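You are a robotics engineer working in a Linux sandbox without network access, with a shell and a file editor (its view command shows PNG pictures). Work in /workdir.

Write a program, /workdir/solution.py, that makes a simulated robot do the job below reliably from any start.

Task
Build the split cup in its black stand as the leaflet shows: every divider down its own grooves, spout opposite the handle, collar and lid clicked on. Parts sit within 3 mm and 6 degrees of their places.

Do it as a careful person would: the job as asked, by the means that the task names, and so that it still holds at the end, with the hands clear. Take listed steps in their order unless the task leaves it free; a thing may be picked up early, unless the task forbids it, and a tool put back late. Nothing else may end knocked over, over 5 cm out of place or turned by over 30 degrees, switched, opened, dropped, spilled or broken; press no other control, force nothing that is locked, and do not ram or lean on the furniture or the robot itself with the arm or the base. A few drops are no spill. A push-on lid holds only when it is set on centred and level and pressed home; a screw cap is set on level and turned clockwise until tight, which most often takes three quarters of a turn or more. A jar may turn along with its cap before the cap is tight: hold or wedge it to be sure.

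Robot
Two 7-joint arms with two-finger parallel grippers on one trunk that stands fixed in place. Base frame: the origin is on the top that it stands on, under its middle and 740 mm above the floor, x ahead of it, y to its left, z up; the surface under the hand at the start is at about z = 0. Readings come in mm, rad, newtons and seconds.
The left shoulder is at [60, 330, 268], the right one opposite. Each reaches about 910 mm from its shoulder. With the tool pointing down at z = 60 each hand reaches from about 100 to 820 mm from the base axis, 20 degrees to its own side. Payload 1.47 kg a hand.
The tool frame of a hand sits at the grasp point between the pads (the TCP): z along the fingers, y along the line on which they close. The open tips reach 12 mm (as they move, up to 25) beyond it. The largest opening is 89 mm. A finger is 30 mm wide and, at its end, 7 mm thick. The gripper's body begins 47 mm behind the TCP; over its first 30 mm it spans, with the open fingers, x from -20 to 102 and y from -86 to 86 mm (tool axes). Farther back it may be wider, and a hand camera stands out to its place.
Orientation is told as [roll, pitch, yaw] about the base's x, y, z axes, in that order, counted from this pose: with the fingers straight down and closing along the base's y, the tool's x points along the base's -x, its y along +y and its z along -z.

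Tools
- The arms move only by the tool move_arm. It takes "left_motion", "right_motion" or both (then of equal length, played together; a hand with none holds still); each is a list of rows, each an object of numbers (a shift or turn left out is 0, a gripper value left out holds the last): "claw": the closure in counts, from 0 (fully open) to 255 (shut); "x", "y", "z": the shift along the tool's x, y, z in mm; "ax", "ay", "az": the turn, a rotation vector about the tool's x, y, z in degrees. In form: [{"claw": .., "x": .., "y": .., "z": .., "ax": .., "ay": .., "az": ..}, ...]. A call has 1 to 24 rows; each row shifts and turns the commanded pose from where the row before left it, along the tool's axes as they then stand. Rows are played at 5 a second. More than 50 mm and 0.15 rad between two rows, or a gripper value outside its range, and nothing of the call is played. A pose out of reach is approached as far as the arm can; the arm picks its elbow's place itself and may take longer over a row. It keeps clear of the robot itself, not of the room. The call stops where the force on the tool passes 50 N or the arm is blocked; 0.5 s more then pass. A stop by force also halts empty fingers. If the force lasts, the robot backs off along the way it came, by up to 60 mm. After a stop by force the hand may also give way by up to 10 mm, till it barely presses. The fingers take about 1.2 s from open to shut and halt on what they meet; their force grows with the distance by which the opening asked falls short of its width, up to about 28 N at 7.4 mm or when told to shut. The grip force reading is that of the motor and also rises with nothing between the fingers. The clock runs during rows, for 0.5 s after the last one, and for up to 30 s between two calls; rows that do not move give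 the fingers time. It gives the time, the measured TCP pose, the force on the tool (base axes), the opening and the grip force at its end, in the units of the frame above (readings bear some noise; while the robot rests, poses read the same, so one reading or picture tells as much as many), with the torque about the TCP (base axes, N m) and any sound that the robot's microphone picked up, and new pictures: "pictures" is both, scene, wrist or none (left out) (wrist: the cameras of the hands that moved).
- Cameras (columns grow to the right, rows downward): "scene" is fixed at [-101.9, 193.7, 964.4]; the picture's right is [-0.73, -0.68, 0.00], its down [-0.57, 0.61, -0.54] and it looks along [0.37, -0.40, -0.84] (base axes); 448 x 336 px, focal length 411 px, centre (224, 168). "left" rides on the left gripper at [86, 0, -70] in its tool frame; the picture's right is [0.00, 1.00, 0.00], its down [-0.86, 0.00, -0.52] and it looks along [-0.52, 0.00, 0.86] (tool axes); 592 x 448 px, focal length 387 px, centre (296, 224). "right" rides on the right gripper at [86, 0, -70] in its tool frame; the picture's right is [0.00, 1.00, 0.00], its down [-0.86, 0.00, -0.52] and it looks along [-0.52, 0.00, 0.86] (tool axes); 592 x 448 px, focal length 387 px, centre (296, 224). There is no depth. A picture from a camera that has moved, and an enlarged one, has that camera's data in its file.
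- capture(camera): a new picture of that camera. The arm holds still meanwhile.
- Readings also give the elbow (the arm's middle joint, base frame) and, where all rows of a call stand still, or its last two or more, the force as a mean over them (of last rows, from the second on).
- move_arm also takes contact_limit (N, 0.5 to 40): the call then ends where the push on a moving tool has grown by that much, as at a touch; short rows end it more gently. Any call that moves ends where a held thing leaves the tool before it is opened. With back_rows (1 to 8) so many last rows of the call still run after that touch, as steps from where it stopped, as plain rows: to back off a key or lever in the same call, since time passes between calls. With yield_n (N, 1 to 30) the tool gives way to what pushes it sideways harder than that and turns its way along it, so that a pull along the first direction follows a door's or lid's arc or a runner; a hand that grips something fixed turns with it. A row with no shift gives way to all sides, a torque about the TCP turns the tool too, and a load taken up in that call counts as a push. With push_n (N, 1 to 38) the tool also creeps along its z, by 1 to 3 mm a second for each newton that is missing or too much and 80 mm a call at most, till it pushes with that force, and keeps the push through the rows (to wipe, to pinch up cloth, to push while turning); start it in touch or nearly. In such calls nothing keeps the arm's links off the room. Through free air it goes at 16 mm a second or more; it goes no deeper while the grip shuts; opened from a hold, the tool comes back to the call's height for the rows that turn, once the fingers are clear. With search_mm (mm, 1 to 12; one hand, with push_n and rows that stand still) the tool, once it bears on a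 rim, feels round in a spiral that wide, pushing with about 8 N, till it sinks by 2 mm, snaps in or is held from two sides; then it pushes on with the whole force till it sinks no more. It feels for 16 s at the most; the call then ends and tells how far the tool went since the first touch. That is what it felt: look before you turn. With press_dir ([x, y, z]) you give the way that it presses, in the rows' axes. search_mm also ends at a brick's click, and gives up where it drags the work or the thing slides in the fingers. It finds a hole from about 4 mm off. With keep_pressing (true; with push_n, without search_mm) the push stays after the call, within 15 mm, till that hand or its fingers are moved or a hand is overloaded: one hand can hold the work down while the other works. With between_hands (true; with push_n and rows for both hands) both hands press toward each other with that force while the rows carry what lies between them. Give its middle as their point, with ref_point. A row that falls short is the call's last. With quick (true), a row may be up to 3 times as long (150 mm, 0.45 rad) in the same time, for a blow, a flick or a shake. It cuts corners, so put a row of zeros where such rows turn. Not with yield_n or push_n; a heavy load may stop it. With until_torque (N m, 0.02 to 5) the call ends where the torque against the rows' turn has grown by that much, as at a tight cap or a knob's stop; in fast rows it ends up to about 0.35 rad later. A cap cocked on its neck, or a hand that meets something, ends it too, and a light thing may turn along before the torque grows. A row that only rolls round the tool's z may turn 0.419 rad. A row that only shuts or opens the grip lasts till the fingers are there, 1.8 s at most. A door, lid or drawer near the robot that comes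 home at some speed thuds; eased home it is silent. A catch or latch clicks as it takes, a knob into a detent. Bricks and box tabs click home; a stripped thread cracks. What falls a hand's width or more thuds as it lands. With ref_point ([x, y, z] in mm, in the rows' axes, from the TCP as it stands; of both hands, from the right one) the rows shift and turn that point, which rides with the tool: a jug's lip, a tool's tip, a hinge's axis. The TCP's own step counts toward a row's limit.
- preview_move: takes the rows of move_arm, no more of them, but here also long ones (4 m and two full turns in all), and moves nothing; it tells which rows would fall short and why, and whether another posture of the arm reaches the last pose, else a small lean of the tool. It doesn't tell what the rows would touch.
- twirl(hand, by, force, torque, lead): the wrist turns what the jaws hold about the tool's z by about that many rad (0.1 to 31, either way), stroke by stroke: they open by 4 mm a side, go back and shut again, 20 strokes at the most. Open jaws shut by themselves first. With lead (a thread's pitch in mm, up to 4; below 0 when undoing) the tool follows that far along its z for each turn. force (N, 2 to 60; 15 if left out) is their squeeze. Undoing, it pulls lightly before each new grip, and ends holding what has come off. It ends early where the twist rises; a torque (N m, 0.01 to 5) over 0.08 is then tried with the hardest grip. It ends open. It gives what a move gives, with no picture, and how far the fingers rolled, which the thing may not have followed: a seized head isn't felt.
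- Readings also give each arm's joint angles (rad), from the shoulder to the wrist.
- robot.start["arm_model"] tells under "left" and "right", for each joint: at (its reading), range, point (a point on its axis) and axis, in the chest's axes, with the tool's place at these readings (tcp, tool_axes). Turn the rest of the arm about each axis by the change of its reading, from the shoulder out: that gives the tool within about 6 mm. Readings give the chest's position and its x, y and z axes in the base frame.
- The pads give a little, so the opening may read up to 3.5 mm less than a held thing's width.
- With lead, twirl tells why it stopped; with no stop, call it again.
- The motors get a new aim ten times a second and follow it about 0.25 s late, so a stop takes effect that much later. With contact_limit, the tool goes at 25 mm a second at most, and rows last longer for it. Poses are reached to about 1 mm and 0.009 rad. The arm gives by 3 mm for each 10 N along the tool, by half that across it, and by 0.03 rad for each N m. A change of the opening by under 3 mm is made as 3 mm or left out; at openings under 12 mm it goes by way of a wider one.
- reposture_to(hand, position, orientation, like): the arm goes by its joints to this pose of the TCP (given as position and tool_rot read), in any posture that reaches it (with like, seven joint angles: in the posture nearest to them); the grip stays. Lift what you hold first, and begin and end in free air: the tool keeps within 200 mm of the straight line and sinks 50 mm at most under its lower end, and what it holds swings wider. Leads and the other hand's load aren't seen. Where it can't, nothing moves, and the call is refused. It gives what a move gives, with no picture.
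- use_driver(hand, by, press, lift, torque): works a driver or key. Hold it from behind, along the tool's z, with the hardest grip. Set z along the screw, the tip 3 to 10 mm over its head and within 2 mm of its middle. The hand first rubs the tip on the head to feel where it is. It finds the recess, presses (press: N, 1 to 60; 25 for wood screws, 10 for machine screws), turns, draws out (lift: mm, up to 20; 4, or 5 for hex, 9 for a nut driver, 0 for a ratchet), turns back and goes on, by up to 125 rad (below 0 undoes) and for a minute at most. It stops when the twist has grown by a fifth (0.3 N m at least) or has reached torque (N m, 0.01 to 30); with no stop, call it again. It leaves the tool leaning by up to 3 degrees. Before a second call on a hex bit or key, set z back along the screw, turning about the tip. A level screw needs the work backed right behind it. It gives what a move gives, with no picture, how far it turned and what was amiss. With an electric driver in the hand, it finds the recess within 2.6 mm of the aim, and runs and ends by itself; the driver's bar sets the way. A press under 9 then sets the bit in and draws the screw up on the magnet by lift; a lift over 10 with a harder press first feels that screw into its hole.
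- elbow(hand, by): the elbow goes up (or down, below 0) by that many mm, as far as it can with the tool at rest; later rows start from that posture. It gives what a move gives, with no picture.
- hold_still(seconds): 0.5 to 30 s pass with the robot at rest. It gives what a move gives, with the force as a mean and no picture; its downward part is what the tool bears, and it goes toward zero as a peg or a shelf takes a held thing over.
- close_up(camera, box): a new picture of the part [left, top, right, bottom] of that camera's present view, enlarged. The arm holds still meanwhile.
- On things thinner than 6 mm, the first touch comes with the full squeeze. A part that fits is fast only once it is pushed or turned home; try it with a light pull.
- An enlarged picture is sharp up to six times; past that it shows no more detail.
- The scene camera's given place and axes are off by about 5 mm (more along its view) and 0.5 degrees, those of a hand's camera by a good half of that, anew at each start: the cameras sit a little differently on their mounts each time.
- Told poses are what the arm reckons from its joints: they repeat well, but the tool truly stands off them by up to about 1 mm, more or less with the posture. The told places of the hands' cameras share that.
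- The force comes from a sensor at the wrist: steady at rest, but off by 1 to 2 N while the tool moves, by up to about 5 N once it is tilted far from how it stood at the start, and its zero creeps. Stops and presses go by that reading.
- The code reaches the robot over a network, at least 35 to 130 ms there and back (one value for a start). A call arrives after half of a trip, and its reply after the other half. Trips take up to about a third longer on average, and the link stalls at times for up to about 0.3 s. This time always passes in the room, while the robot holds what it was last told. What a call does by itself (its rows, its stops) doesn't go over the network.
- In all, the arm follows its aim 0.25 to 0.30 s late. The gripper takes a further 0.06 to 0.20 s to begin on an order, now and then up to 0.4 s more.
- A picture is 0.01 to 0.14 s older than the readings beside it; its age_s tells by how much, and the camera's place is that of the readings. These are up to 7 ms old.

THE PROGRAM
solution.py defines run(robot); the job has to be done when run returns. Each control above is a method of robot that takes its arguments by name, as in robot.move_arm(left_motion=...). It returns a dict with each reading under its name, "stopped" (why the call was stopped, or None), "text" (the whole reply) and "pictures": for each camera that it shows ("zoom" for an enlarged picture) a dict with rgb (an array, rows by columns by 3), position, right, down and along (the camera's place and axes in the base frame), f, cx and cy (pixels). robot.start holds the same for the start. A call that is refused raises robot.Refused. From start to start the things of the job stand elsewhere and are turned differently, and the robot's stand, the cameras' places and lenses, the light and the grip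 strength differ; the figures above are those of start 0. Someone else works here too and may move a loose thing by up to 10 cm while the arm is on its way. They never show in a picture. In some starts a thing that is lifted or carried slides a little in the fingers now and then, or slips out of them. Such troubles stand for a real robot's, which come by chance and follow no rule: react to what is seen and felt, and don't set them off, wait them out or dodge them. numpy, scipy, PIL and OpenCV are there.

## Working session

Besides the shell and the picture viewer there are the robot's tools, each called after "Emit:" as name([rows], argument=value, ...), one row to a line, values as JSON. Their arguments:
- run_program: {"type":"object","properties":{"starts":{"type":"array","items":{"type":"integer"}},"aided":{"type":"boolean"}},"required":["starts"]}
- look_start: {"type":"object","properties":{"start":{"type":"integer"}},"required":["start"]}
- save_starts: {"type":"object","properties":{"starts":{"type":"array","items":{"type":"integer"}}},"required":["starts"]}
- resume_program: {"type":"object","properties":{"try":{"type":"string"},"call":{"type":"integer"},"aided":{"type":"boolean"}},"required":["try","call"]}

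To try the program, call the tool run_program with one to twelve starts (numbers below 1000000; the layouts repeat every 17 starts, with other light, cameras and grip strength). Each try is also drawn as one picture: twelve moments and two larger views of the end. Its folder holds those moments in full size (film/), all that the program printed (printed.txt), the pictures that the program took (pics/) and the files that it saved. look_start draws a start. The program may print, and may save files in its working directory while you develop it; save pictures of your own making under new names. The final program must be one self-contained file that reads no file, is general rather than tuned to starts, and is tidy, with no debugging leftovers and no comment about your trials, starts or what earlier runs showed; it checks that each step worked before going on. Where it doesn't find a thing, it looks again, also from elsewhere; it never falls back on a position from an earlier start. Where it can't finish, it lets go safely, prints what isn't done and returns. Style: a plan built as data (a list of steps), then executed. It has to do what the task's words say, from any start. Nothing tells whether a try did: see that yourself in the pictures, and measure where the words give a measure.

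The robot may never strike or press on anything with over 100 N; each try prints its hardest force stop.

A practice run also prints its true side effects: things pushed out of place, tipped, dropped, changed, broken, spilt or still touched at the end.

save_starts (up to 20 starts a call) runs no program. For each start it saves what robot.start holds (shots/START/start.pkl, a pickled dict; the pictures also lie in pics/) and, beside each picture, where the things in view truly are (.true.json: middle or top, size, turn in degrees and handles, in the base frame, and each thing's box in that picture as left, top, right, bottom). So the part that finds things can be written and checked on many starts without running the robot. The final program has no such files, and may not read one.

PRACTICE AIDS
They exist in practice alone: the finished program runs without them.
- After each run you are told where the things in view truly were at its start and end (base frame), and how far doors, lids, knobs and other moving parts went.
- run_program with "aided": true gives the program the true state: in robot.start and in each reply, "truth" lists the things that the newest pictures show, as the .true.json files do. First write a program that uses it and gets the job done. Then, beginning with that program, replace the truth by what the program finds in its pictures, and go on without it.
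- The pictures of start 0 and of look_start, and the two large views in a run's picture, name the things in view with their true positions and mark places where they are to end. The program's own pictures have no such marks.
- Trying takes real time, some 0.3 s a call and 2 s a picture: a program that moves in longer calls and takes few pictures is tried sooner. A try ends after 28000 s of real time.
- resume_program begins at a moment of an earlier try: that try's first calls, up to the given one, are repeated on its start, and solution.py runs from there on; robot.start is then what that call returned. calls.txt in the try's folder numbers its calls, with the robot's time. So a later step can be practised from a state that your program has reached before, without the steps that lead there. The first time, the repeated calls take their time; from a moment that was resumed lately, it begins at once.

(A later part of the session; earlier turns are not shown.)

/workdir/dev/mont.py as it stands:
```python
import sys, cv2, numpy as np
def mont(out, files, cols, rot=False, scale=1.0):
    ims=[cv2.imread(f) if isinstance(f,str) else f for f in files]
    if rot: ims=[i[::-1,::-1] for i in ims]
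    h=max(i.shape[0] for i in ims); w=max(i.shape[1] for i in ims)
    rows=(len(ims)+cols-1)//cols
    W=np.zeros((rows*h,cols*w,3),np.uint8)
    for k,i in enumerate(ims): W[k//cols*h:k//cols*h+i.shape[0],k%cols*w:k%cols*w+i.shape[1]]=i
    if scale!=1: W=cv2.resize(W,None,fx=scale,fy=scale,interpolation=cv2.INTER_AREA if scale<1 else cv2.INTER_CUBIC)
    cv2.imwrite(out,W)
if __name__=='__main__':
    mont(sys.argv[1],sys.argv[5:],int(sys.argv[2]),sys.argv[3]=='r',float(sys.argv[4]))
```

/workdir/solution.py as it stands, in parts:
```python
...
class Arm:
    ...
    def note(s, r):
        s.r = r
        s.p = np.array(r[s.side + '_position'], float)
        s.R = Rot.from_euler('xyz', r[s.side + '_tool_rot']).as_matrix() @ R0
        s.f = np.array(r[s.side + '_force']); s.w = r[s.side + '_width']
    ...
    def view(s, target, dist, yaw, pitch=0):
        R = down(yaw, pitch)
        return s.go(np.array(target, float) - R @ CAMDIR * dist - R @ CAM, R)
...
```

Emit:
run_program(starts=[15], aided=true)

```text
start 15: the program ran to its end; ended at 248 s after 165 calls; force stops 0; side effects: none; picture: runs/005_start15/film.png
truly, at the start (base frame, mm): cup stand middle [357.0, -208.0, 11.0], turned -25.0 degrees; split cup middle [376.0, -456.0, 49.0], turned -50.0 degrees; cup divider middle [431.0, 161.0, 47.0], turned -90.0 degrees; cup divider middle [252.0, 32.0, 47.0], turned -90.0 degrees; cup divider middle [251.0, 160.0, 47.0], turned -90.0 degrees; cup divider middle [432.0, 33.0, 47.0], turned -90.0 degrees; cup divider middle [342.0, 32.0, 47.0], turned -90.0 degrees; cup divider middle [341.0, 160.0, 47.0], turned -90.0 degrees; cup handle middle [324.0, -335.0, 25.0], turned 34.0 degrees; spout comb middle [221.0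, -446.0, 26.0], turned 5.0 degrees; spout collar middle [231.0, -549.0, 24.0], turned 101.0 degrees; cup lid middle [430.0, -622.0, 25.0], turned 61.0 degrees; parts board middle [340.0, 96.0, 14.0], turned -90.0 degrees; split cup leaflet middle [618.0, -216.0, 133.0], turned -92.0 degrees; parts board middle [338.0, -527.0, 11.0], turned -85.0 degrees
truly, at the end (base frame, mm): cup stand middle [357.0, -208.0, 11.0], turned -25.0 degrees; split cup middle [376.0, -456.0, 49.0], turned -50.0 degrees; cup divider middle [431.0, 158.0, 47.0], turned -89.0 degrees; cup divider middle [251.0, 31.0, 47.0], turned -89.0 degrees; cup divider middle [250.0, 159.0, 47.0], turned -89.0 degrees; cup divider middle [430.0, 33.0, 47.0], turned -89.0 degrees; cup divider middle [341.0, 32.0, 47.0], turned -90.0 degrees; cup divider middle [340.0, 160.0, 47.0], turned -89.0 degrees; cup handle middle [325.0, -335.0, 25.0], turned 34.0 degrees; spout comb middle [221.0, -448.0, 26.0], turned 5.0 degrees; spout collar middle [230.0, -549.0, 24.0], turned 100.0 degrees; cup lid middle [431.0, -621.0, 25.0], turned 60.0 degrees; parts board middle [338.0, -527.0, 11.0], turned -85.0 degrees; split cup leaflet middle [618.0, -216.0, 133.0], turned -92.0 degrees; parts board middle [340.0, 96.0, 14.0], turned -89.0 degrees
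  0.   -0.   -0.    0.  ] None 211.0
right jump [ True] [ 380. -267.  251.] err [ 0.7  -0.14  0.02] [ 0.11  0.13 -0.22] dq [ 0.    0.   -0.01 -0.    0.   -0.    0.  ] None 212.8
right jump [ True] [ 430 -622  220] err [ 0.4 -0.8  0.5] [0.11 0.   0.02] dq [ 0.18  0.   -0.18 -0.    0.    0.   -0.  ] None 215.8
right go [ 430. -622.   68.] err [ 0.   0.1 -0.4] [-0.   -0.11 -0.09] f [-0.1 -0.1 -0.7] w 22.1 stop None t 217.2 [-0.496, 0.258, -0.175, 2.229, 0.075, 0.658, -0.721]
right go [ 430. -622.   48.] err [-0.1  0.4  0.3] [0.11 0.   0.02] f [0.  0.1 0.1] w 22.1 stop None t 218.7 [-0.499, 0.304, -0.168, 2.236, 0.087, 0.609, -0.73]
claw 150 37.0 0.0 [ 0.1 -0.1  0.1]
right go [ 430. -622.  220.] err [-0.5  0.4 -0.4] [0.   0.   0.02] f [-0.5 -0.5 -0.3] w 37.0 stop None t 221.4 [-0.473, 0.014, -0.195, 2.051, 0.003, 1.077, -0.668]
empty [0.1, -0.1, 0.0]
right jump [ True] [ 275. -522.  220.] err [ 0.2  0.  -0.4] [ 0.2   0.16 -0.22] dq [-0.02  0.    0.02 -0.    0.01  0.   -0.01] None 225.3
claw 150 37.0 0.1 [-0.2  0.1  0.1]
right go [ 275.  -521.7   45. ] err [-0.2 -0.4 -0.1] [-0.04  0.23 -0.1 ] f [-0.2  0.1 -0.1] w 37.0 stop None t 227.6 [-0.742, -0.201, 0.016, 2.889, 0.0, 0.456, 0.654]
claw 255 7.3 27.6 [-0.1 -0.2  0.2]
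right go [ 275.  -521.7  220. ] err [ 0.1 -0.2 -0.3] [ 0.04 -0.22  0.3 ] f [-0.2 -0.6 -0.6] w 7.3 stop None t 230.7 [-0.728, -0.639, -0.002, 2.627, 0.002, 1.152, 0.642]
collar [-0.1, -0.2, -0.5]
right jump [ True] [ 380. -298.  257.] err [-0.2  0.2 -0.2] [ 0.   -0.11  0.02] dq [-0. -0.  0.  0.  0. -0. -0.] None 234.3
right jump [ True] [ 332. -250.  257.] err [0.2 0.  0.1] [ 0.11 -0.11 -0.22] dq [-0. -0.  0. -0.  0. -0.  0.] None 237.2
right jump [ True] [ 332. -267.  251.] err [ 0.6  -0.34  0.62] [ 0.11 -0.09 -0.  ] dq [-0.  0. -0. -0.  0.  0. -0.] None 239.1
right jump [ True] [ 275. -522.  220.] err [ 0.  -0.5 -0.1] [ 0.13 -0.09  0.13] dq [-0.    0.    0.   -0.    0.    0.   -0.01] None 240.7
right go [ 275.  -521.7   65. ] err [0.  0.7 0.3] [-0.23 -0.04 -0.33] f [ 0.1 -0.1 -0.3] w 7.3 stop None t 242.2 [-0.724, -0.291, 0.0, 2.883, -0.003, 0.548, 0.661]
right go [ 275.  -521.7   45. ] err [-0.1 -0.7  0.2] [-0.17 -0.03  0.18] f [0.1 0.  0.5] w 7.3 stop None t 243.7 [-0.724, -0.204, -0.005, 2.892, -0.007, 0.452, 0.651]
claw 150 36.0 0.1 [-0.2 -0.1  0.1]
right go [ 275.  -521.7  220. ] err [-0.6  0.6 -0.2] [-0.03 -0.42  0.3 ] f [-0.1 -0.2  0. ] w 36.0 stop None t 246.6 [-0.714, -0.648, -0.016, 2.634, -0.005, 1.148, 0.649]
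empty [-0.1, -0.1, 0.0]
```

```bash
cd /workdir/runs/005_start15; grep -E "REFUSED|claw 255|^(handle|comb|lid|collar|empty)|stop [^N]" printed.txt | cut -c1-250; python3 ../../dev/mont.py /tmp/a.png 4 r 0.8 held_pink0.png held_orange1.png own_pink.png pink2.png held_handle0.png held_handle1.png handle0.png own_handle.png held_comb0.png held_lid0.png held_lid2.png held_collar2.png
```

```text
REFUSED right [ 184. -449.  186.] [False] [[-1.46 -1.54 -0.12  3.13  0.42  1.53 -1.56]] it found no way there; nothing moved
claw 255 2.6 24.6 [-0.1 -0.1 -0.1]
left go [431. 161.  89.] err [ 0.4 -0.3 16.1] [0.   0.   0.13] f [-0.1 -0.1 -0.4] w 2.6 stop stopped in row 1 (left hand): the force on the tool changed by as much as was asked; the commanded pose now lies on the row's line, as far along as the tool 
claw 255 2.6 25.0 [-2.2 -0.4  0.4]
claw 255 2.6 24.7 [-1.9 -0.2 -0.1]
claw 255 13.9 28.1 [ 0.  -0.2  0. ]
handle [0.1, -0.1, -0.4]
empty [0.0, -0.1, -0.2]
claw 255 2.6 25.2 [ 0.  -0.2  0.1]
comb [-0.2, 0.0, -0.2]
empty [-0.1, 0.1, 0.0]
claw 255 22.1 28.0 [-0.3  0.3  0.8]
lid [-0.1, 0.0, -0.7]
empty [0.1, -0.1, 0.0]
claw 255 7.3 27.6 [-0.1 -0.2  0.2]
collar [-0.1, -0.2, -0.5]
empty [-0.1, -0.1, 0.0]
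```

View /tmp/a.png

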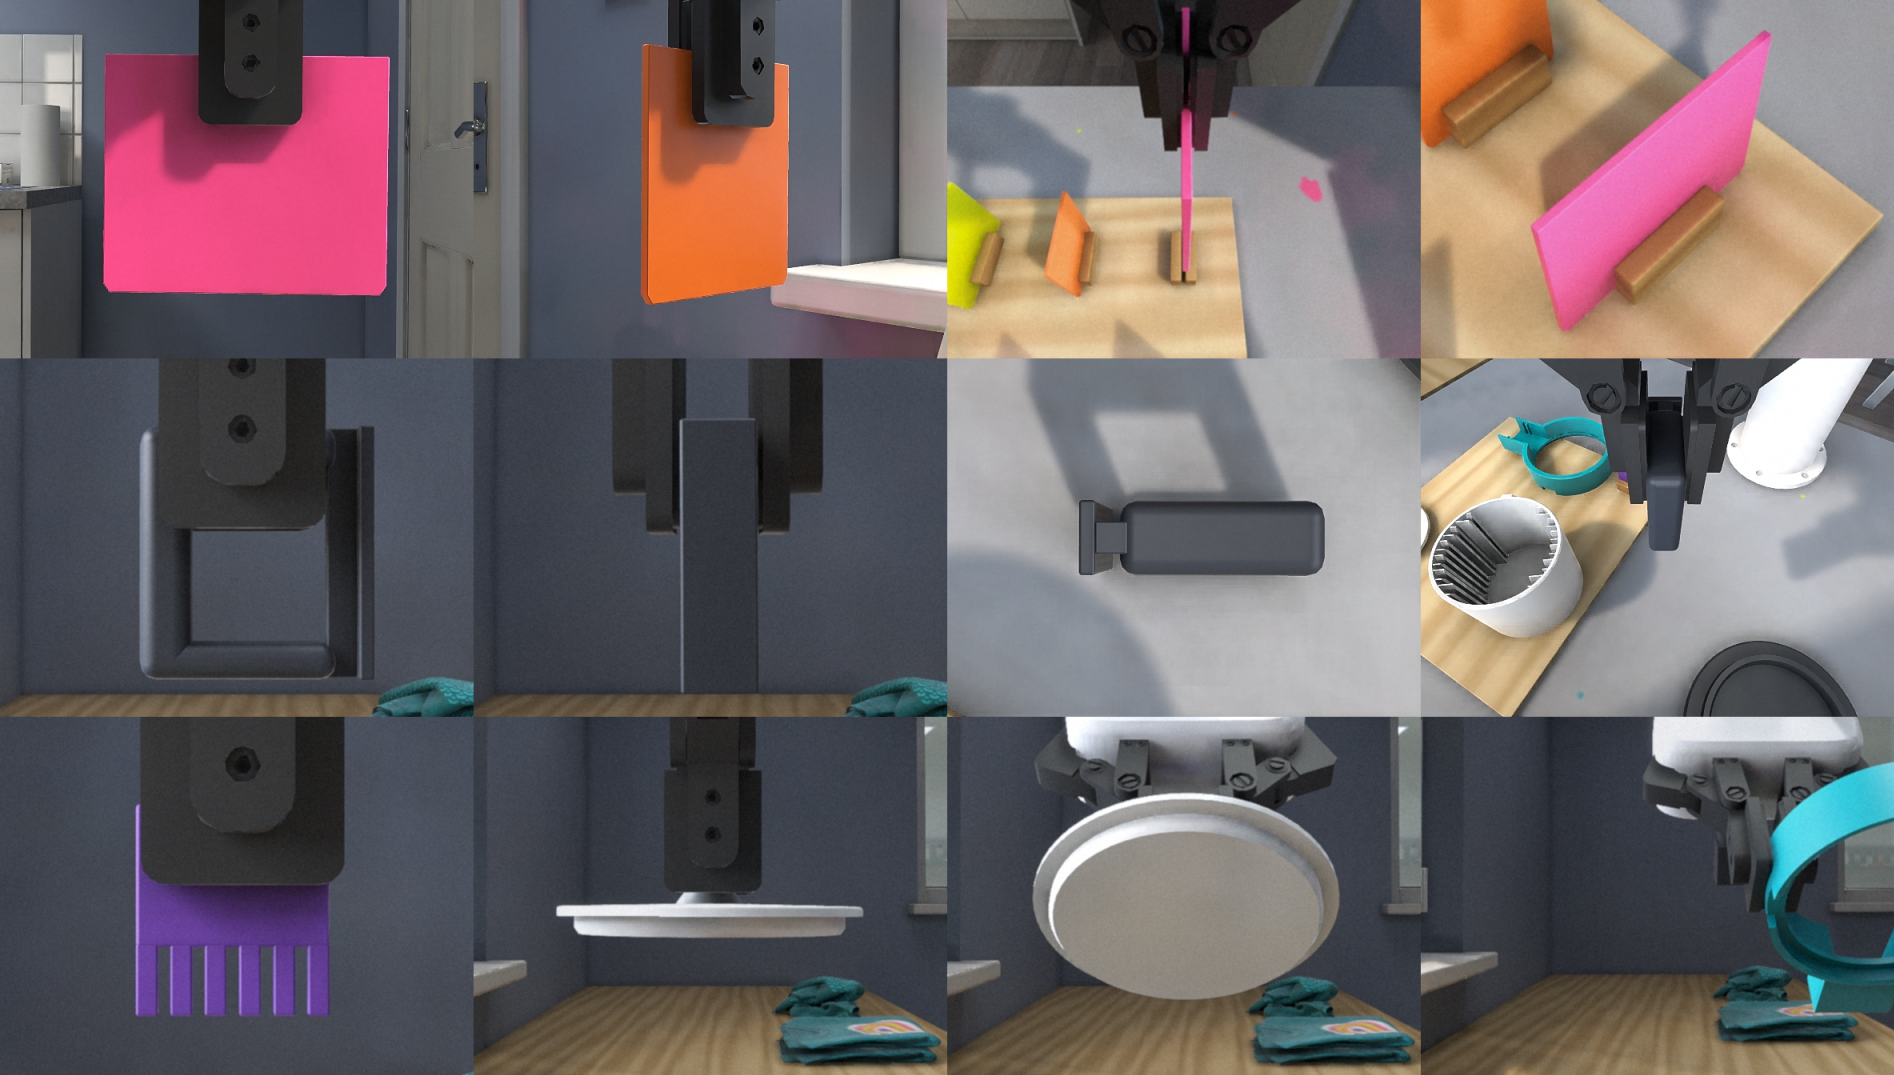

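```bash
mkdir -p /workdir/src && cd /workdir
cat > src/a_geom.py <<'E'
"""Builds the split cup in its stand with two arms, guided by the hand cameras and the wrist forces.

Lengths are in mm, angles in degrees unless a name says otherwise, poses are 4 x 4 matrices in the base frame.
"""
import itertools
import math
from dataclasses import dataclass, field

import cv2
import numpy as np
from scipy.spatial.transform import Rotation

X, Y, Z = np.eye(3)


# ---------------------------------------------------------------- poses

def frame(rotation=np.eye(3), place=(0, 0, 0)):
    pose = np.eye(4)
    pose[:3, :3], pose[:3, 3] = rotation, place
    return pose


def shift(x=0.0, y=0.0, z=0.0):
    return frame(place=(x, y, z))


def turn(axis, degrees):
    return frame(cv2.Rodrigues(np.asarray(axis, float) * math.radians(degrees))[0])


def inverse(pose):
    return frame(pose[:3, :3].T, -pose[:3, :3].T @ pose[:3, 3])


def carry(pose, points):
    return np.asarray(points, float) @ pose[:3, :3].T + pose[:3, 3]


def offset(step):
    """The pose made of a shift and a rotation vector."""
    return frame(cv2.Rodrigues(np.radians(step[3:]))[0], step[:3])


def difference(start, end):
    """Shift and rotation vector that lead from start to end, in the axes of start."""
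    step = inverse(start) @ end
    return np.r_[step[:3, 3], Rotation.from_matrix(step[:3, :3]).as_rotvec(degrees=True)]


def norm(vectors):
    return np.linalg.norm(vectors, axis=-1)


def unit(vectors):
    vectors = np.asarray(vectors, float)
    return vectors / (norm(vectors)[..., None] + 1e-12)


def dot(a, b):
    return np.sum(a * b, axis=-1)


def heading(vector):
    return math.degrees(math.atan2(vector[1], vector[0]))


def angle_between(a, b):
    return math.degrees(math.acos(np.clip(unit(a) @ unit(b), -1, 1)))


def lean(a, b):
    """The shortest turn that takes direction a to direction b."""
    return turn(unit(np.cross(a, b)), angle_between(a, b))


E
cat > src/b_shape.py <<'E'
# ---------------------------------------------------------------- shapes

class Shape:
    """A rigid thing as sampled edges, to be found in pictures, and as solids, which hide what lies behind."""

    def __init__(self, spacing=2.5):
        self.spacing = spacing
        self.edges = np.zeros((0, 13))      # place, direction, normals of both faces, rounding
        self.barrels = np.zeros((0, 2))     # radius and height of points on round walls
        self.blocks = np.zeros((0, 8, 4))   # convex solids as planes
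        self.tubes = []

    def add_edges(self, places, *rest):
        columns = [places] + [np.broadcast_to(r, (len(places), np.shape(r)[-1])) for r in rest]
        self.edges = np.vstack([self.edges, np.hstack(columns)])

    def shares(self, length):
        count = int(length / self.spacing + 1.013)
        return (np.arange(count)[:, None] + 0.5) / count

    def line(self, a, b, face, other, rounding):
        inward = (face + other) / (1 + face @ other) * rounding
        along = unit(b - a)
        a, b = a + along * rounding, b - along * rounding
        self.add_edges(a + self.shares(norm(b - a)) * (b - a) - inward, along, face, other, [rounding])

    def prism(self, axis, span, corners, rounding=0.0):
        """A convex outline, given in the two other axes in their order, drawn out along one axis."""
        way = np.eye(3)[axis]
        flat = np.insert(np.array(corners, float), axis, 0, axis=1)
        following = np.roll(flat, -1, axis=0)
        sides = unit(np.cross(following - flat, way))
        sides *= np.sign(dot(sides, flat - flat.mean(axis=0)))[:, None]
        low, high = sorted(span)
        for a, b, side, before in zip(flat, following, sides, np.roll(sides, 1, axis=0)):
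            self.line(a + way * low, b + way * low, side, -way, rounding)
            self.line(a + way * high, b + way * high, side, way, rounding)
            self.line(a + way * low, a + way * high, side, before, rounding)
        planes = np.vstack([np.c_[sides, dot(sides, flat)], np.r_[way, high], np.r_[-way, -low]])
        self.blocks = np.vstack([self.blocks, np.resize(planes, (1, 8, 4))])
        return self

    def box(self, xs, ys, zs, rounding=0.0):
        return self.prism(2, zs, [(xs[0], ys[0]), (xs[1], ys[0]), (xs[1], ys[1]), (xs[0], ys[1])], rounding)

    def lathe(self, profile, reach=180.0):
        """Circles at the inner corners of a (radius, height) path that has the material on its left."""
        profile = np.array(profile, float)
        faces = unit(np.diff(profile, axis=0))[:, ::-1] * [1, -1]
        for (radius, height), face, other in zip(profile[1:], faces, faces[1:]):
            angles = np.radians(reach) * (2 * self.shares(2 * math.radians(reach) * radius) - 1)
            out = np.cos(angles) * X + np.sin(angles) * Y
            self.add_edges(out * radius + Z * height, np.cross(Z, out),
                           out * face[0] + Z * face[1], out * other[0] + Z * other[1], [0.0])
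        return self

    def tube(self, inner, outer, low, high):
        self.tubes.append((inner, outer, low, high))
        heights = low + self.shares(high - low) * (high - low)
        self.barrels = np.vstack([self.barrels, np.c_[np.full(len(heights), outer), heights]])
        return self

    def outline(self, eye):
        """Points, directions and outward normals of the edges that face the eye, and which are contours."""
        place, along, face, other = np.split(self.edges[:, :12], 4, axis=1)
        rounding = self.edges[:, 12]
        sight = unit(eye - place)
        first, second = dot(face, sight), dot(other, sight)
        contour = first * second < 0
        crease = (np.minimum(first, second) > 0.12) & (rounding < 0.8)
        outward = unit(face + other)
        across = unit(np.cross(along, sight))
        outward[contour] = (across * np.sign(dot(across, outward))[:, None])[contour]
        found = [np.c_[place + outward * rounding[:, None], along, outward, contour][contour | crease]]
        radius, height = self.barrels[self.barrels[:, 0] < 0.95 * norm(eye[:2])].T
        for side in (-1, 1):
            angles = math.atan2(eye[1], eye[0]) + side * np.arccos(radius / norm(eye[:2]))
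            out = np.c_[np.cos(angles), np.sin(angles), 0 * angles]
            found.append(np.c_[out[:, :2] * radius[:, None], height, 0 * out + Z, out, np.ones(len(out))])
        found = np.vstack(found)
        return found[:, :3], found[:, 3:6], found[:, 6:9], found[:, 9] > 0

    def hides(self, points, eye):
        """Which of the points have this shape between them and the eye."""
        rays = eye - points
        hidden = np.zeros(len(points), bool)
        with np.errstate(divide='ignore', invalid='ignore'):
            for planes in self.blocks:
                rate = planes[:, :3] @ rays.T + 1e-12
                meet = (planes[:, 3:] - planes[:, :3] @ points.T) / rate
                enter = np.where(rate < 0, meet, 0).max(axis=0, initial=0)
                hidden |= enter < np.where(rate > 0, meet, 1).min(axis=0, initial=1)
            a, b = dot(rays[:, :2], rays[:, :2]) + 1e-12, dot(points[:, :2], rays[:, :2])
            c = dot(points[:, :2], points[:, :2])
            for inner, outer, low, high in self.tubes:
                levels = (np.array([[low], [high]]) - points[:, 2]) / (rays[:, 2] + 1e-12)
                wide, narrow = (np.sqrt(b * b - a * (c - r * r)) for r in (outer, inner))
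                enter = np.maximum(np.maximum(levels.min(axis=0), (-b - wide) / a), 0)
                leave = np.minimum(np.minimum(levels.max(axis=0), (-b + wide) / a), 1)
                hidden |= (enter < leave) & ~((enter >= (-b - narrow) / a) & (leave <= (-b + narrow) / a))
        return hidden


E
cat > src/d_fit.py <<'E'
# ---------------------------------------------------------------- fitting shapes to pictures

@dataclass(eq=False)
class Body:
    """A shape at a pose. Slack tells how far a fit may move it, along and about its own axes."""
    shape: Shape
    pose: np.ndarray
    slack: tuple = (5, 5, 5, 5, 5, 5)
    score: float = 0.0
    scores: list = field(default_factory=list)


class View:
    """A picture with its camera; blockers are the bodies that may stand in the way."""

    def __init__(self, picture, mount=np.eye(4), blockers=(), slack=(0.01,) * 3 + (0.002,) * 3):
        axes = np.array([picture['right'], picture['down'], picture['along']], float).T
        self.pose = frame(Rotation.from_matrix(axes).as_matrix(), picture['position']) @ mount
        self.focal = float(picture['f'])
        self.centre = np.array([picture['cx'], picture['cy']], float) - 0.5
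        self.rgb = np.asarray(picture['rgb'], np.float32)
        self.size = np.array(self.rgb.shape[1::-1])
        self.blockers, self.slack = list(blockers), slack

    @property
    def eye(self):
        return self.pose[:3, 3]

    def project(self, points):
        local = carry(inverse(self.pose), points)
        return local[..., :2] / np.maximum(local[..., 2:], 1) * self.focal + self.centre

    def shows(self, points, margin=3):
        pixels = self.project(points)
        return np.all((pixels > margin) & (pixels < self.size - 1 - margin), axis=-1)

    def on_level(self, pixels, height):
        """Where the lines of sight through the pixels meet a level plane."""
        flat = (np.asarray(pixels, float) - self.centre) / self.focal
        rays = flat @ self.pose[:3, :2].T + self.pose[:3, 2]
        return self.eye + rays * ((height - self.eye[2]) / np.minimum(rays[..., 2:], -1e-3))

    def hidden(self, points, bodies=()):
        hidden = np.zeros(len(points), bool)
        for body in (*bodies, *self.blockers):
            back = inverse(body.pose)
            hidden[~hidden] = body.shape.hides(carry(back, points[~hidden]), carry(back, self.eye))
        return hidden


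def sample(image, pixels):
    grid = np.asarray(pixels, np.float32).reshape(-1, 2)
    padded = np.resize(grid, (len(grid) // 1024 + 1, 1024, 2))
    values = cv2.remap(image, padded, None, cv2.INTER_LINEAR, borderMode=cv2.BORDER_REPLICATE)
    return values.reshape(-1, *image.shape[2:])[:len(grid)].reshape(*np.shape(pixels)[:-1], *image.shape[2:])


class Trace:
    """The picture's edges that lie within some reach of a body's visible edges."""
    STEPS = 14

    def __init__(self, body, view, bodies, reach):
        self.body, self.view = body, view
        points, along, outward, contour = body.shape.outline(carry(inverse(body.pose), view.eye))
        lifted = carry(body.pose, points + 0.2 * outward)
        seen = view.shows(lifted)
        seen[seen] = ~view.hidden(lifted[seen], bodies)
        self.points, self.contour = points[seen], contour[seen]
        self.share = seen.mean()
        if not seen.any():
            return
        world = carry(body.pose, self.points)
        self.pixels = view.project(world)
        tangent = unit(view.project(carry(body.pose, self.points + 0.1 * along[seen])) - self.pixels)
        self.normal = tangent[:, ::-1] * [1, -1]
        self.scale = view.focal / np.median((world - view.eye) @ view.pose[:3, 2])
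        step = max(0.5, reach * self.scale / (self.STEPS - 2))
        blur = max(0.6, 0.6 * step)
        across = np.arange(-self.STEPS, self.STEPS + 1) * step
        beside = np.linspace(-1, 1, 5) * max(1.5, 0.3 * body.shape.spacing * self.scale)
        grid = (self.pixels[:, None, None] + self.normal[:, None, None] * across[:, None, None]
                + tangent[:, None, None] * beside[:, None])
        patch = sample(cv2.GaussianBlur(view.rgb, (0, 0), blur), grid)
        slopes = (patch[:, 2:] - patch[:, :-2]) * (blur + 0.6) / step
        slope = np.maximum(norm(slopes.mean(axis=2)) - 0.7 * norm(slopes.std(axis=2)), 0)
        before, middle, after = slope[:, :-2], slope[:, 1:-1], slope[:, 2:]
        peak = np.where((middle > before) & (middle >= after) & (middle > 6), middle, 0)
        exact = across[2:-2] + step * 0.5 * (after - before) / np.maximum(2 * middle - before - after, 1e-6)
        best = np.argsort(-peak, axis=1)[:, :4]
        self.offsets = np.take_along_axis(np.where(peak > 0, exact, 0), best, axis=1)
        strength = np.take_along_axis(peak, best, axis=1)
        self.strength = strength / (strength + 15) * np.sqrt(strength / (strength[:, :1] + 1e-6))

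    def match(self, tolerance):
        """For each point, the way in pixels to the likeliest edge and the trust in it."""
        moved = dot(self.view.project(carry(self.body.pose, self.points)) - self.pixels, self.normal)
        gaps = self.offsets - moved[:, None]
        trust = self.strength * np.exp(-0.5 * (gaps / max(tolerance * self.scale, 0.7)) ** 2)
        best = np.arange(len(gaps)), trust.argmax(axis=1)
        return gaps[best], trust[best]

    def score(self):
        """The share of the visible edges that the picture confirms."""
        if len(self.points) < 6:
            return 0.0
        gaps, trust = self.match(0.3)
        confirmed = (trust > 0.05) & (np.abs(gaps) < max(0.35 * self.scale, 0.9))
        return float(np.average(confirmed, weights=np.where(self.contour, 1, 0.3)))

    def rates(self):
        """How the points move across their edges as the body, and as the camera, is shifted and turned."""
        to_camera = inverse(self.view.pose) @ self.body.pose
        local = carry(to_camera, self.points)
        rate = np.c_[self.normal, -dot(self.normal, local[:, :2]) / local[:, 2]] * self.view.focal / local[:, 2:]
        own = rate @ to_camera[:3, :3]
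        return np.c_[own, np.radians(np.cross(self.points, own))], -np.c_[rate, np.radians(np.cross(local, rate))]


def fit(bodies, views, reaches=(4, 2, 1, 0.6)):
    """Moves the bodies and the cameras, each within its slack, until their edges lie on those in the pictures."""
    things = [*bodies, *views]
    priors = [thing.pose for thing in things]
    stiffness = np.concatenate([thing.slack for thing in things]) ** -2.0
    for reach in reaches:
        traces = [Trace(body, view, bodies, reach) for body in bodies for view in views]
        for tolerance in reach * np.array([0.6, 0.5, 0.4, 0.3, 0.3]):
            matrix = np.diag(stiffness)
            pull = stiffness * np.concatenate([difference(t.pose, p) for t, p in zip(things, priors)])
            for trace in (t for t in traces if len(t.points)):
                gaps, trust = trace.match(tolerance)
                noise = math.hypot(1.0, (0.2 + 0.4 * reach) * trace.scale)
                weight = trust * np.where(trace.contour, 1, 0.4) / noise ** 2
                rates = np.hstack(trace.rates())
                slots = np.concatenate([6 * things.index(t) + np.arange(6) for t in (trace.body, trace.view)])
                matrix[np.ix_(slots, slots)] += rates.T @ (rates * weight[:, None])
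                pull[slots] += rates.T @ (weight * gaps)
            for thing, step in zip(things, np.linalg.solve(matrix, pull).reshape(-1, 6)):
                thing.pose = thing.pose @ offset(step)
    for body in bodies:
        own = [trace for trace in traces if trace.body is body]
        body.scores = [trace.score() for trace in own]
        body.score = float(np.average(body.scores, weights=[len(trace.points) + 1e-6 for trace in own]))
    return traces


E
cat > dev/shapefit.py <<'E'
import pickle,glob,sys
for f in ('a_geom','b_shape','d_fit'): exec(open(f'/workdir/src/{f}.py').read())
sys.path.insert(0,'/workdir/dev')
from mont import mont
def stand(R=70,c=1.5,h=10,ro=56,ri=51.5,H=22,fl=10,c2=1.5):
    return Shape(4).lathe([(0,0),(R,0),(R,h-c2),(R-c,h),(ro,h),(ro,H),(ri,H),(ri,fl),(0,fl)]).tube(0,R,0,min(h-c2,fl-.3)).tube(ri,ro,h,H)
def cup(R=48.5,ri=45.2,H=80,c=1,c2=1,pitch=12.6,g=1.9,t=2.2,tt=.7,zt=79,zc=74,x0=39.2,x1=35.2,x2=26.2,st=57,sb=4,b=49.9,l0=53.9,l1=56.9,wo=10.6,wi=7.6,gap=3.6,lo=52.3,lw=7,lt=77,lb=60,lw2=4.5,lc=73):
    s=Shape().lathe([(0,0),(R,0),(R,H-c2),(R-c,H),(ri,H),(ri,0)]).tube(ri,R,0,H-c2); s.tubes.append((ri,R-c,0,H)); s.tubes.append((0,R,0,4))
    for k,x in enumerate((x0,x1,x2)):
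        for side,end,face in itertools.product((-1,1),repeat=3):
            y=side*(k+.5)*pitch
            s.prism(0,(end*x,end*math.sqrt((ri+.3)**2-(abs(y+face*(g+t/2))-t/2)**2)),[(y+face*a,z) for a,z in ((g,4),(g+t,4),(g+t,zt),(g+t-tt,zt),(g,zc))])
    s.box((47,b),(-wo,wo),(sb,st))
    for side in (-1,1):
        s.box((b,l1),(side*wi,side*wo),(sb,st),.4).box((l0,l1),(side*gap,side*wi),(sb,st),.4)
    return s.prism(1,(-lo,-47.5),[(-lw,lb),(lw,lb),(lw,lc),(lw2,lt),(-lw2,lt),(-lw,lc)])
def collar(R=51.7,ri=46.8,H=29,c=1,c2=1,L=88,wo=18.5,wi=16,sb=7,sf=9.5,st=29,gx=75,g=1.9,t=2.4,py=13,pt=27,r2=45,z2=9.5,nw=8,nh=6):
    s=Shape().lathe([(R-2,0),(R,0),(R,1)]).lathe([(R,0),(R,H-c2),(R-c,H),(ri,H),(ri,0)],158).lathe([(ri,z2),(r2,z2),(r2,0)])
    s.tube(ri,R,0,H-c2); s.tubes.append((r2,R,7,z2))
    s.box((-L,-47),(-wo,wo),(sb,sf),.4)
    for side in (-1,1):
        s.box((-L,-47),(side*wi,side*wo),(sf,st),.4)
        for e in (-1,1): s.box((-gx+e*g,-gx+e*(g+t)),(side*py,side*(wi+.5)),(sf-.5,pt),.4)
    return s
def lid(R=52.5,z0=6,z1=10,rp=46.3,rk=11,H=32,ck=1.2,zk=22,c=.5):
    s=Shape(3).lathe([(0,0),(rp-1,0),(rp,1.5),(rp,z0),(R,z0),(R,z1-c),(R-c,z1),(0,z1)]).tube(0,rp,1.5,z0).tube(0,R,z0,z1-c)
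    return s.lathe([(9,zk-2),(rk,zk),(rk,H-ck),(rk-ck,H),(0,H)]).tube(0,rk,zk,H-ck)
def handle(x0=-23,tf=2.8,xb=-15,x1=23,w=7,H=50,bar=7,r=2,wn=3,bo=9,bi=1.5):
    s=Shape(2).box((x0,x0+tf),(-7,7),(0,H),.4).box((x0+tf,xb+bi),(-wn,wn),(0,H),.4)
    return s.box((xb,x1),(-w,w),(0,bar),r).box((xb,x1),(-w,w),(H-bar,H),r).box((x1-bo,x1),(-w,w),(0,H),r)
def divider(w=44.5,H=75,t=1.3,cx=1.5,cz=2.5):
    return Shape().prism(1,(-t,t),[(-w+cx,0),(w-cx,0),(w,cz),(w,H),(-w,H),(-w,cz)])
def comb(w=15.4,H=34,t=1.3,zt=11,tw=3.3):
    s=Shape(1.5).box((-t,t),(-w,w),(zt,H),.4)
    for y in np.linspace(-w,w-tw,6): s.box((-t,t),(y,y+tw),(0,zt+1),.4)
    return s
def draw(view,traces,up=1):
    im=cv2.resize(view.rgb[:,:,::-1].astype(np.uint8),None,fx=up,fy=up,interpolation=cv2.INTER_CUBIC)
    for t in traces:
        if t.view is view and len(t.points):
            g,tr=t.match(.3); ok=(tr>.05)&(np.abs(g)<max(.35*t.scale,.9))
            for p,o in zip((view.project(carry(t.body.pose,t.points))+.5)*up-.5,ok): cv2.circle(im,tuple(int(round(v*16)) for v in p),16,(0,200,0) if o else (0,0,255),-1,cv2.LINE_AA,4)
    return im
def load(f,mount=np.eye(4),slack=(.5,.5,.5,.1,.1,.1)):
    d=pickle.load(open(f,'rb')); v=View(d,mount,slack=slack); v.told=View(d).pose; v.read=d.get('read'); v.name=f; return v
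def shapefit(fn,body,views,mount,fixed=(),mslack=(.01,)*3+(.001,)*3,reaches=(3,2,1.5,1,1,.7,.5,.5),**init):
    import inspect
    par={k:float(p.default) for k,p in inspect.signature(fn).parameters.items()}; par.update(init); p0=dict(par)
    names=[k for k in par if k not in fixed]; things=[body,*views]; n=6*len(things); N=n+6+len(names); b0=body.pose; m0=mount
    for reach in reaches:
      for rep in range(2):
        body.shape=fn(**par); alts=[fn(**dict(par,**{k:par[k]+1e-6})) for k in names]
        A=np.zeros((N,N)); b=np.zeros(N); traces=[]
        st=np.array(body.slack,float)**-2; A[:6,:6]+=np.diag(st); b[:6]+=st*difference(body.pose,b0)
        st=np.array(mslack,float)**-2; A[n:n+6,n:n+6]+=np.diag(st); b[n:n+6]+=st*difference(mount,m0)
        for i,k in enumerate(names): A[n+6+i,n+6+i]+=1; b[n+6+i]+=.1*(p0[k]-par[k])
        for i,v in enumerate(views):
            s=6*(i+1); J=np.zeros((6,N)); J[:,s:s+6]=np.eye(6); J[:,n:n+6]=-np.eye(6); st=np.array(v.slack,float)**-2
            A+=J.T@(J*st[:,None]); b+=J.T@(st*difference(v.pose,v.told@mount))
            t=Trace(body,v,[body],reach); traces.append(t)
            if not len(t.points): continue
            g,tr=t.match(reach*.4); w=tr*np.where(t.contour,1,.5)/(1+(.2*t.scale)**2); rb,rc=t.rates()
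            eye=carry(inverse(body.pose),v.eye); P=body.shape.outline(eye)[0]
            from scipy.spatial import cKDTree
            idx=cKDTree(P).query(t.points)[1]
            J=np.zeros((len(g),N)); J[:,:6]=rb; J[:,s:s+6]=rc
            for j,a in enumerate(alts):
                Q=a.outline(eye)[0]
                if len(Q)==len(P): J[:,n+6+j]=np.clip(dot(rb[:,:3],(Q-P)[idx]/1e-6),-100,100)
            A+=J.T@(J*w[:,None]); b+=J.T@(w*g)
        d=np.linalg.solve(A,b)
        for i,t in enumerate(things): t.pose=t.pose@offset(d[6*i:6*i+6])
        mount=mount@offset(d[n:n+6])
        for i,k in enumerate(names): par[k]+=d[n+6+i]
    sd=np.sqrt(np.diag(np.linalg.inv(A)))
    np.set_printoptions(precision=2,suppress=True,linewidth=160)
    print(fn.__name__,' '.join(f'{k}={par[k]:.2f}'+('?' if sd[n+6+i]>.25 else '') for i,k in enumerate(names)))
    print(' pose',difference(np.eye(4),body.pose),'mount',difference(np.eye(4),mount),'scores',np.array([t.score() for t in traces]))
    print(' view rms',np.sqrt(np.mean([difference(v.told@mount,v.pose)**2 for v in views],0)))
    return par,mount,traces
def at(x,y,z,yaw): return shift(x,y,z)@turn(Z,yaw)
E
cat > /tmp/t.py <<'E'
exec(open('/workdir/dev/shapefit.py').read())
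R='/workdir/runs/'
vs=[load(f,slack=(3,3,3,.3,.3,.3)) for f in sorted(glob.glob(R+'004*/stand?.pkl'))]
b=Body(stand(),at(357,-208,0,0),(.3,.3,.3,.05,.05,.01))
fit([b],vs,(8,5,3,2))
for v in vs: v.slack=(.4,.4,.4,.06,.06,.06)
par,m,tr=shapefit(stand,b,vs,np.eye(4),mslack=(3,3,3,.3,.3,.3))
for v in vs: print(difference(v.told@m,v.pose))
pickle.dump(m,open('/workdir/dev/m15r.pkl','wb'))
ims=[draw(v,tr) for v in (vs[1],vs[6])]
vs=[load(f,m) for f in sorted(glob.glob(R+'004*/cup?.pkl'))+sorted(glob.glob(R+'004*/slot?.pkl'))]
b=Body(cup(),at(376,-456,9,-50)@shift(-4.2),(2,2,.3,.1,.1,2))
fit([b],vs)
par,m,tr=shapefit(cup,b,vs,m,fixed=['H'],reaches=(2,1.5,1,1,.7,.5,.5))
ims+=[draw(vs[i],tr) for i in (0,2,6,7)]
mont('/tmp/a.png',ims,3,True)
E
time python3 /tmp/t.py
```

```text
stand R=69.94 c=-0.15 h=7.08 ro=56.08 ri=51.81 H=19.15 fl=6.69? c2=0.27
 pose [ 357.69 -208.62    0.29   -0.01    0.02   -0.  ] mount [ 3.05 -2.19 -2.64 -0.28  0.09 -0.16] scores [0.9  0.93 0.91 0.94 0.82 0.94 0.8 ]
 view rms [0.17 0.43 0.24 0.03 0.01 0.  ]
[ 0.27 -0.35 -0.21  0.04  0.02 -0.  ]
[ 0.06  0.79  0.19 -0.06  0.   -0.  ]
[ 0.05 -0.01  0.15  0.01  0.    0.  ]
[-0.2   0.32  0.38 -0.02 -0.01  0.  ]
[-0.23 -0.42 -0.22  0.03 -0.01  0.01]
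[-0.07  0.14  0.01 -0.02 -0.01 -0.  ]
[ 0.18 -0.52 -0.33  0.02  0.01 -0.01]
cup R=48.88 ri=45.79 c=0.98 c2=1.03 pitch=12.47 g=1.74 t=2.50 tt=0.90 zt=79.00 zc=74.90 x0=39.61 x1=35.58 x2=26.60 st=58.67 sb=2.81? b=49.03 l0=53.94 l1=56.80 wo=10.53 wi=7.60 gap=3.46 lo=51.79 lw=7.45 lt=78.69 lb=59.97 lw2=4.06 lc=74.16?
 pose [ 374.94 -452.91    7.8    -0.02    0.07  -49.98] mount [ 3.05 -2.19 -2.64 -0.28  0.09 -0.16] scores [0.94 0.94 0.96 0.95 0.94 0.95 0.9  0.84 0.95 0.89]
 view rms [0.19 0.66 0.23 0.05 0.04 0.03]
real	0m26.276s
user	0m37.281s
sys	0m0.628s
```

View /tmp/a.png

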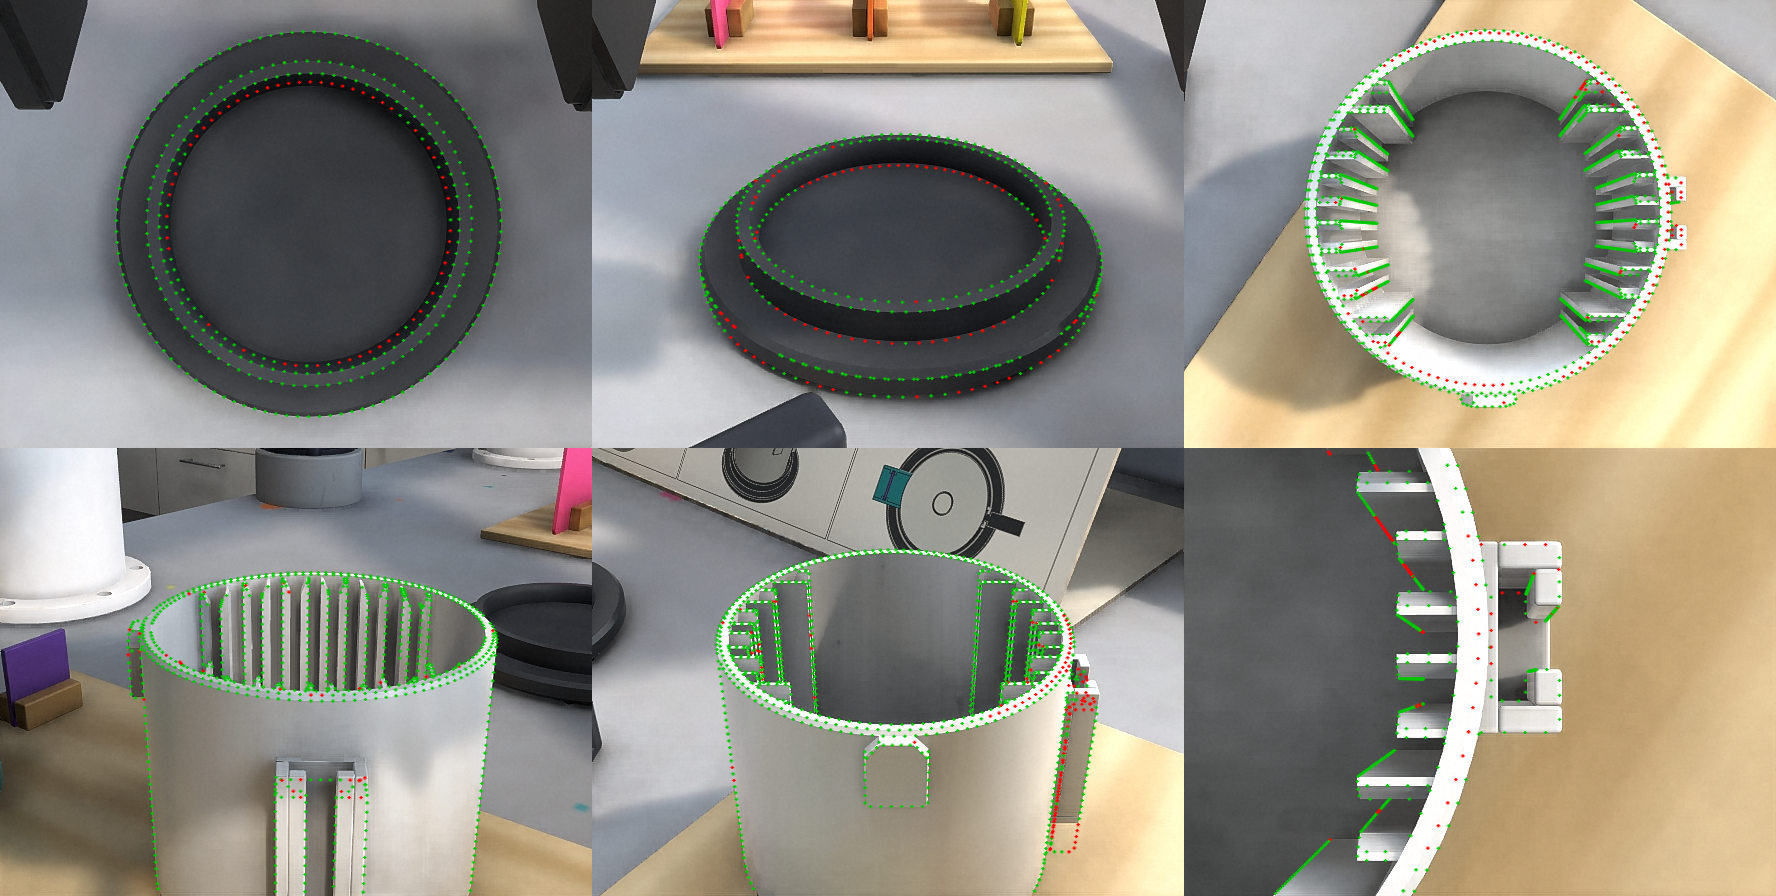

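```bash
cd /workdir && export OMP_NUM_THREADS=1 OPENBLAS_NUM_THREADS=1 && cat > /tmp/t.py <<'E'
exec(open('/workdir/dev/shapefit.py').read())
R='/workdir/runs/'
m=pickle.load(open('/workdir/dev/m15r.pkl','rb'))
vs=[load(f,m) for f in sorted(glob.glob(R+'004*/stand?.pkl'))+glob.glob(R+'003*/stand*z.pkl')]
ini=dict(h=11.5,c2=1.5,fl=8,ri=51.8)
b=Body(stand(**ini),at(357.6,-208.6,-2.5,0),(.3,.3,.3,.05,.05,.01))
fit([b],vs,(2,1))
for v in vs: v.slack=(.4,.4,.4,.06,.06,.06); v.pose=shift(z=2.5)@v.pose
b.pose=at(357.4,-208.4,0,0); b.slack=(1,1,.1,.05,.05,.01)
par,m,tr=shapefit(stand,b,vs,np.eye(4),fixed=['H'],mslack=(3,3,3,.3,.3,.3),reaches=(1.5,1,.7,.5),**ini)
pickle.dump(m,open('/workdir/dev/m15r2.pkl','wb'))
ims=[draw(vs[6],tr)]
def go(fn,files,pose,fixed,show,slack=(2,2,1,.1,.1,2),vsl=(.5,.5,.5,.1,.1,.1),mm=None,**ini):
    mm=m if mm is None else mm
    vs=[load(f,mm,vsl) for g in files for f in sorted(glob.glob(R+g+'.pkl'))]
    b=Body(fn(**ini),pose,slack); fit([b],vs,(5,3,2,1))
    par,_,tr=shapefit(fn,b,vs,mm,fixed=fixed,reaches=(2,1.5,1,1,.7,.5,.5),**ini)
    ims.extend(draw(vs[i],tr) for i in show)
go(cup,['004*/cup?','004*/slot?'],at(376,-456,9,-50)@shift(-4.2),['H'],[6],st=64,sb=15,R=48.9,ri=45.8,pitch=12.5,g=1.75,t=2.5,tt=.9,lt=78.7,lo=51.8,lw=7.5)
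go(collar,['004*/collar?','004*/spout?'],at(231,-549,9,101)@shift(18.2),['H'],[4,6,8])
go(lid,['005*/lid?'],at(430,-622,9,0),['H'],[1],slack=(2,2,1,.1,.1,.01))
go(handle,['005*/handle?'],at(324,-335,0,34),['x0','H'],[1,4])
go(comb,['005*/comb?'],at(221,-446,9,5),['H'],[1],slack=(2,2,1,1,1,2))
go(divider,['005*/pink?'],at(431,161,9,90),['H'],[],slack=(2,2,1,1,1,2))
for n,w in (('pink',44.5),('yellow',40.5),('orange',31.5)):
    go(divider,[f'005*/held_{n}?'],at(380,-50,181,0),[],[],slack=(2,2,2,1,1,2),w=w)
mont('/tmp/a.png',ims,3,True)
E
time python3 /tmp/t.py
```

```text
stand R=69.99 c=1.97 h=12.03 ro=56.01 ri=51.75 fl=7.99 c2=2.08
 pose [ 357.82 -209.03   -0.02   -0.01    0.02    0.  ] mount [ 2.88 -0.96 -4.65 -0.21  0.14 -0.2 ] scores [0.81 0.93 0.78 0.93 0.76 0.95 0.79 0.94 0.84]
 view rms [0.13 0.11 0.09 0.01 0.01 0.  ]
cup R=49.16 ri=46.04 c=1.00 c2=1.03 pitch=12.54 g=1.75 t=2.52 tt=0.91 zt=79.01 zc=74.90 x0=39.83 x1=35.78 x2=26.75 st=63.88 sb=14.84 b=50.15 l0=54.20 l1=57.19 wo=10.52 wi=7.51 gap=3.49 lo=52.08 lw=7.49 lt=78.71 lb=59.84 lw2=4.10 lc=74.16?
 pose [ 374.97 -452.84    8.72   -0.05    0.04  -49.93] mount [ 2.88 -0.96 -4.65 -0.21  0.14 -0.2 ] scores [0.94 0.95 0.97 0.95 0.97 0.95 0.94 0.84 0.96 0.94]
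 view rms [0.15 0.17 0.14 0.04 0.02 0.02]
collar R=52.40 ri=46.95 c=0.96 c2=1.11 L=88.03 wo=18.97 wi=16.05 sb=7.09 sf=9.52 st=28.72 gx=74.86 g=0.08 t=3.65 py=12.47 pt=26.93 r2=44.96 z2=10.07 nw=8.00? nh=6.00?
 pose [ 228.15 -532.63    9.14    0.02    0.12  100.5 ] mount [ 2.88 -0.96 -4.65 -0.21  0.14 -0.2 ] scores [0.84 0.92 0.97 0.91 0.95 0.94 0.89 0.99 0.87]
 view rms [0.16 0.15 0.14 0.04 0.02 0.02]
lid R=52.30 z0=6.60 z1=9.47 rp=45.13? rk=10.80 ck=0.20 zk=22.62 c=0.03
 pose [ 430.62 -622.99    7.77   -0.05    0.05   -0.  ] mount [ 2.88 -0.96 -4.65 -0.21  0.14 -0.2 ] scores [0.99 0.96 0.97 0.98]
 view rms [0.1  0.11 0.09 0.03 0.03 0.  ]
handle tf=2.83 xb=-15.52 x1=22.84 w=6.99 bar=8.10? r=2.66? wn=2.95 bo=9.68 bi=1.58
 pose [ 324.5  -336.18   -0.52   -0.05    0.08   33.8 ] mount [ 2.88 -0.96 -4.65 -0.21  0.14 -0.2 ] scores [1.   0.66 1.   1.   0.98 0.98]
 view rms [0.1  0.14 0.05 0.02 0.02 0.03]
comb w=15.44 t=1.55 zt=10.65 tw=0.47
 pose [ 221.03 -446.93    9.05    0.21    0.34    4.85] mount [ 2.88 -0.96 -4.65 -0.21  0.14 -0.2 ] scores [0.6  0.99 0.97]
 view rms [0.03 0.04 0.04 0.01 0.04 0.05]
divider w=46.20 t=1.40 cx=2.42? cz=3.58?
 pose [430.44 159.67   6.56  -0.41  -0.76  90.7 ] mount [ 2.88 -0.96 -4.65 -0.21  0.14 -0.2 ] scores [1.   0.86 0.65 0.72]
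 view rms [0.77 0.7  0.13 0.1  0.19 0.05]
divider w=44.60 H=75.03? t=1.63 cx=1.94? cz=2.75?
 pose [379.77 -50.52 181.06   0.12   0.39  -0.01] mount [ 2.88 -0.96 -4.65 -0.21  0.14 -0.2 ] scores [0.91 0.9 ]
 view rms [0.12 0.1  0.27 0.01 0.02 0.01]
divider w=40.62 H=75.16? t=1.60 cx=2.00? cz=2.93?
 pose [380.21 -50.35 180.5    0.18   0.07   0.13] mount [ 2.88 -0.96 -4.65 -0.21  0.14 -0.2 ] scores [0.9  0.89]
 view rms [0.09 0.05 0.16 0.01 0.02 0.01]
divider w=31.63 H=75.23? t=1.59 cx=1.91? cz=3.00?
 pose [380.56 -50.38 180.73   0.39   0.16   0.2 ] mount [ 2.88 -0.96 -4.65 -0.21  0.14 -0.2 ] scores [0.87 0.87]
 view rms [0.1  0.09 0.18 0.02 0.02 0.  ]
real	0m36.231s
user	0m35.725s
sys	0m0.526s
```

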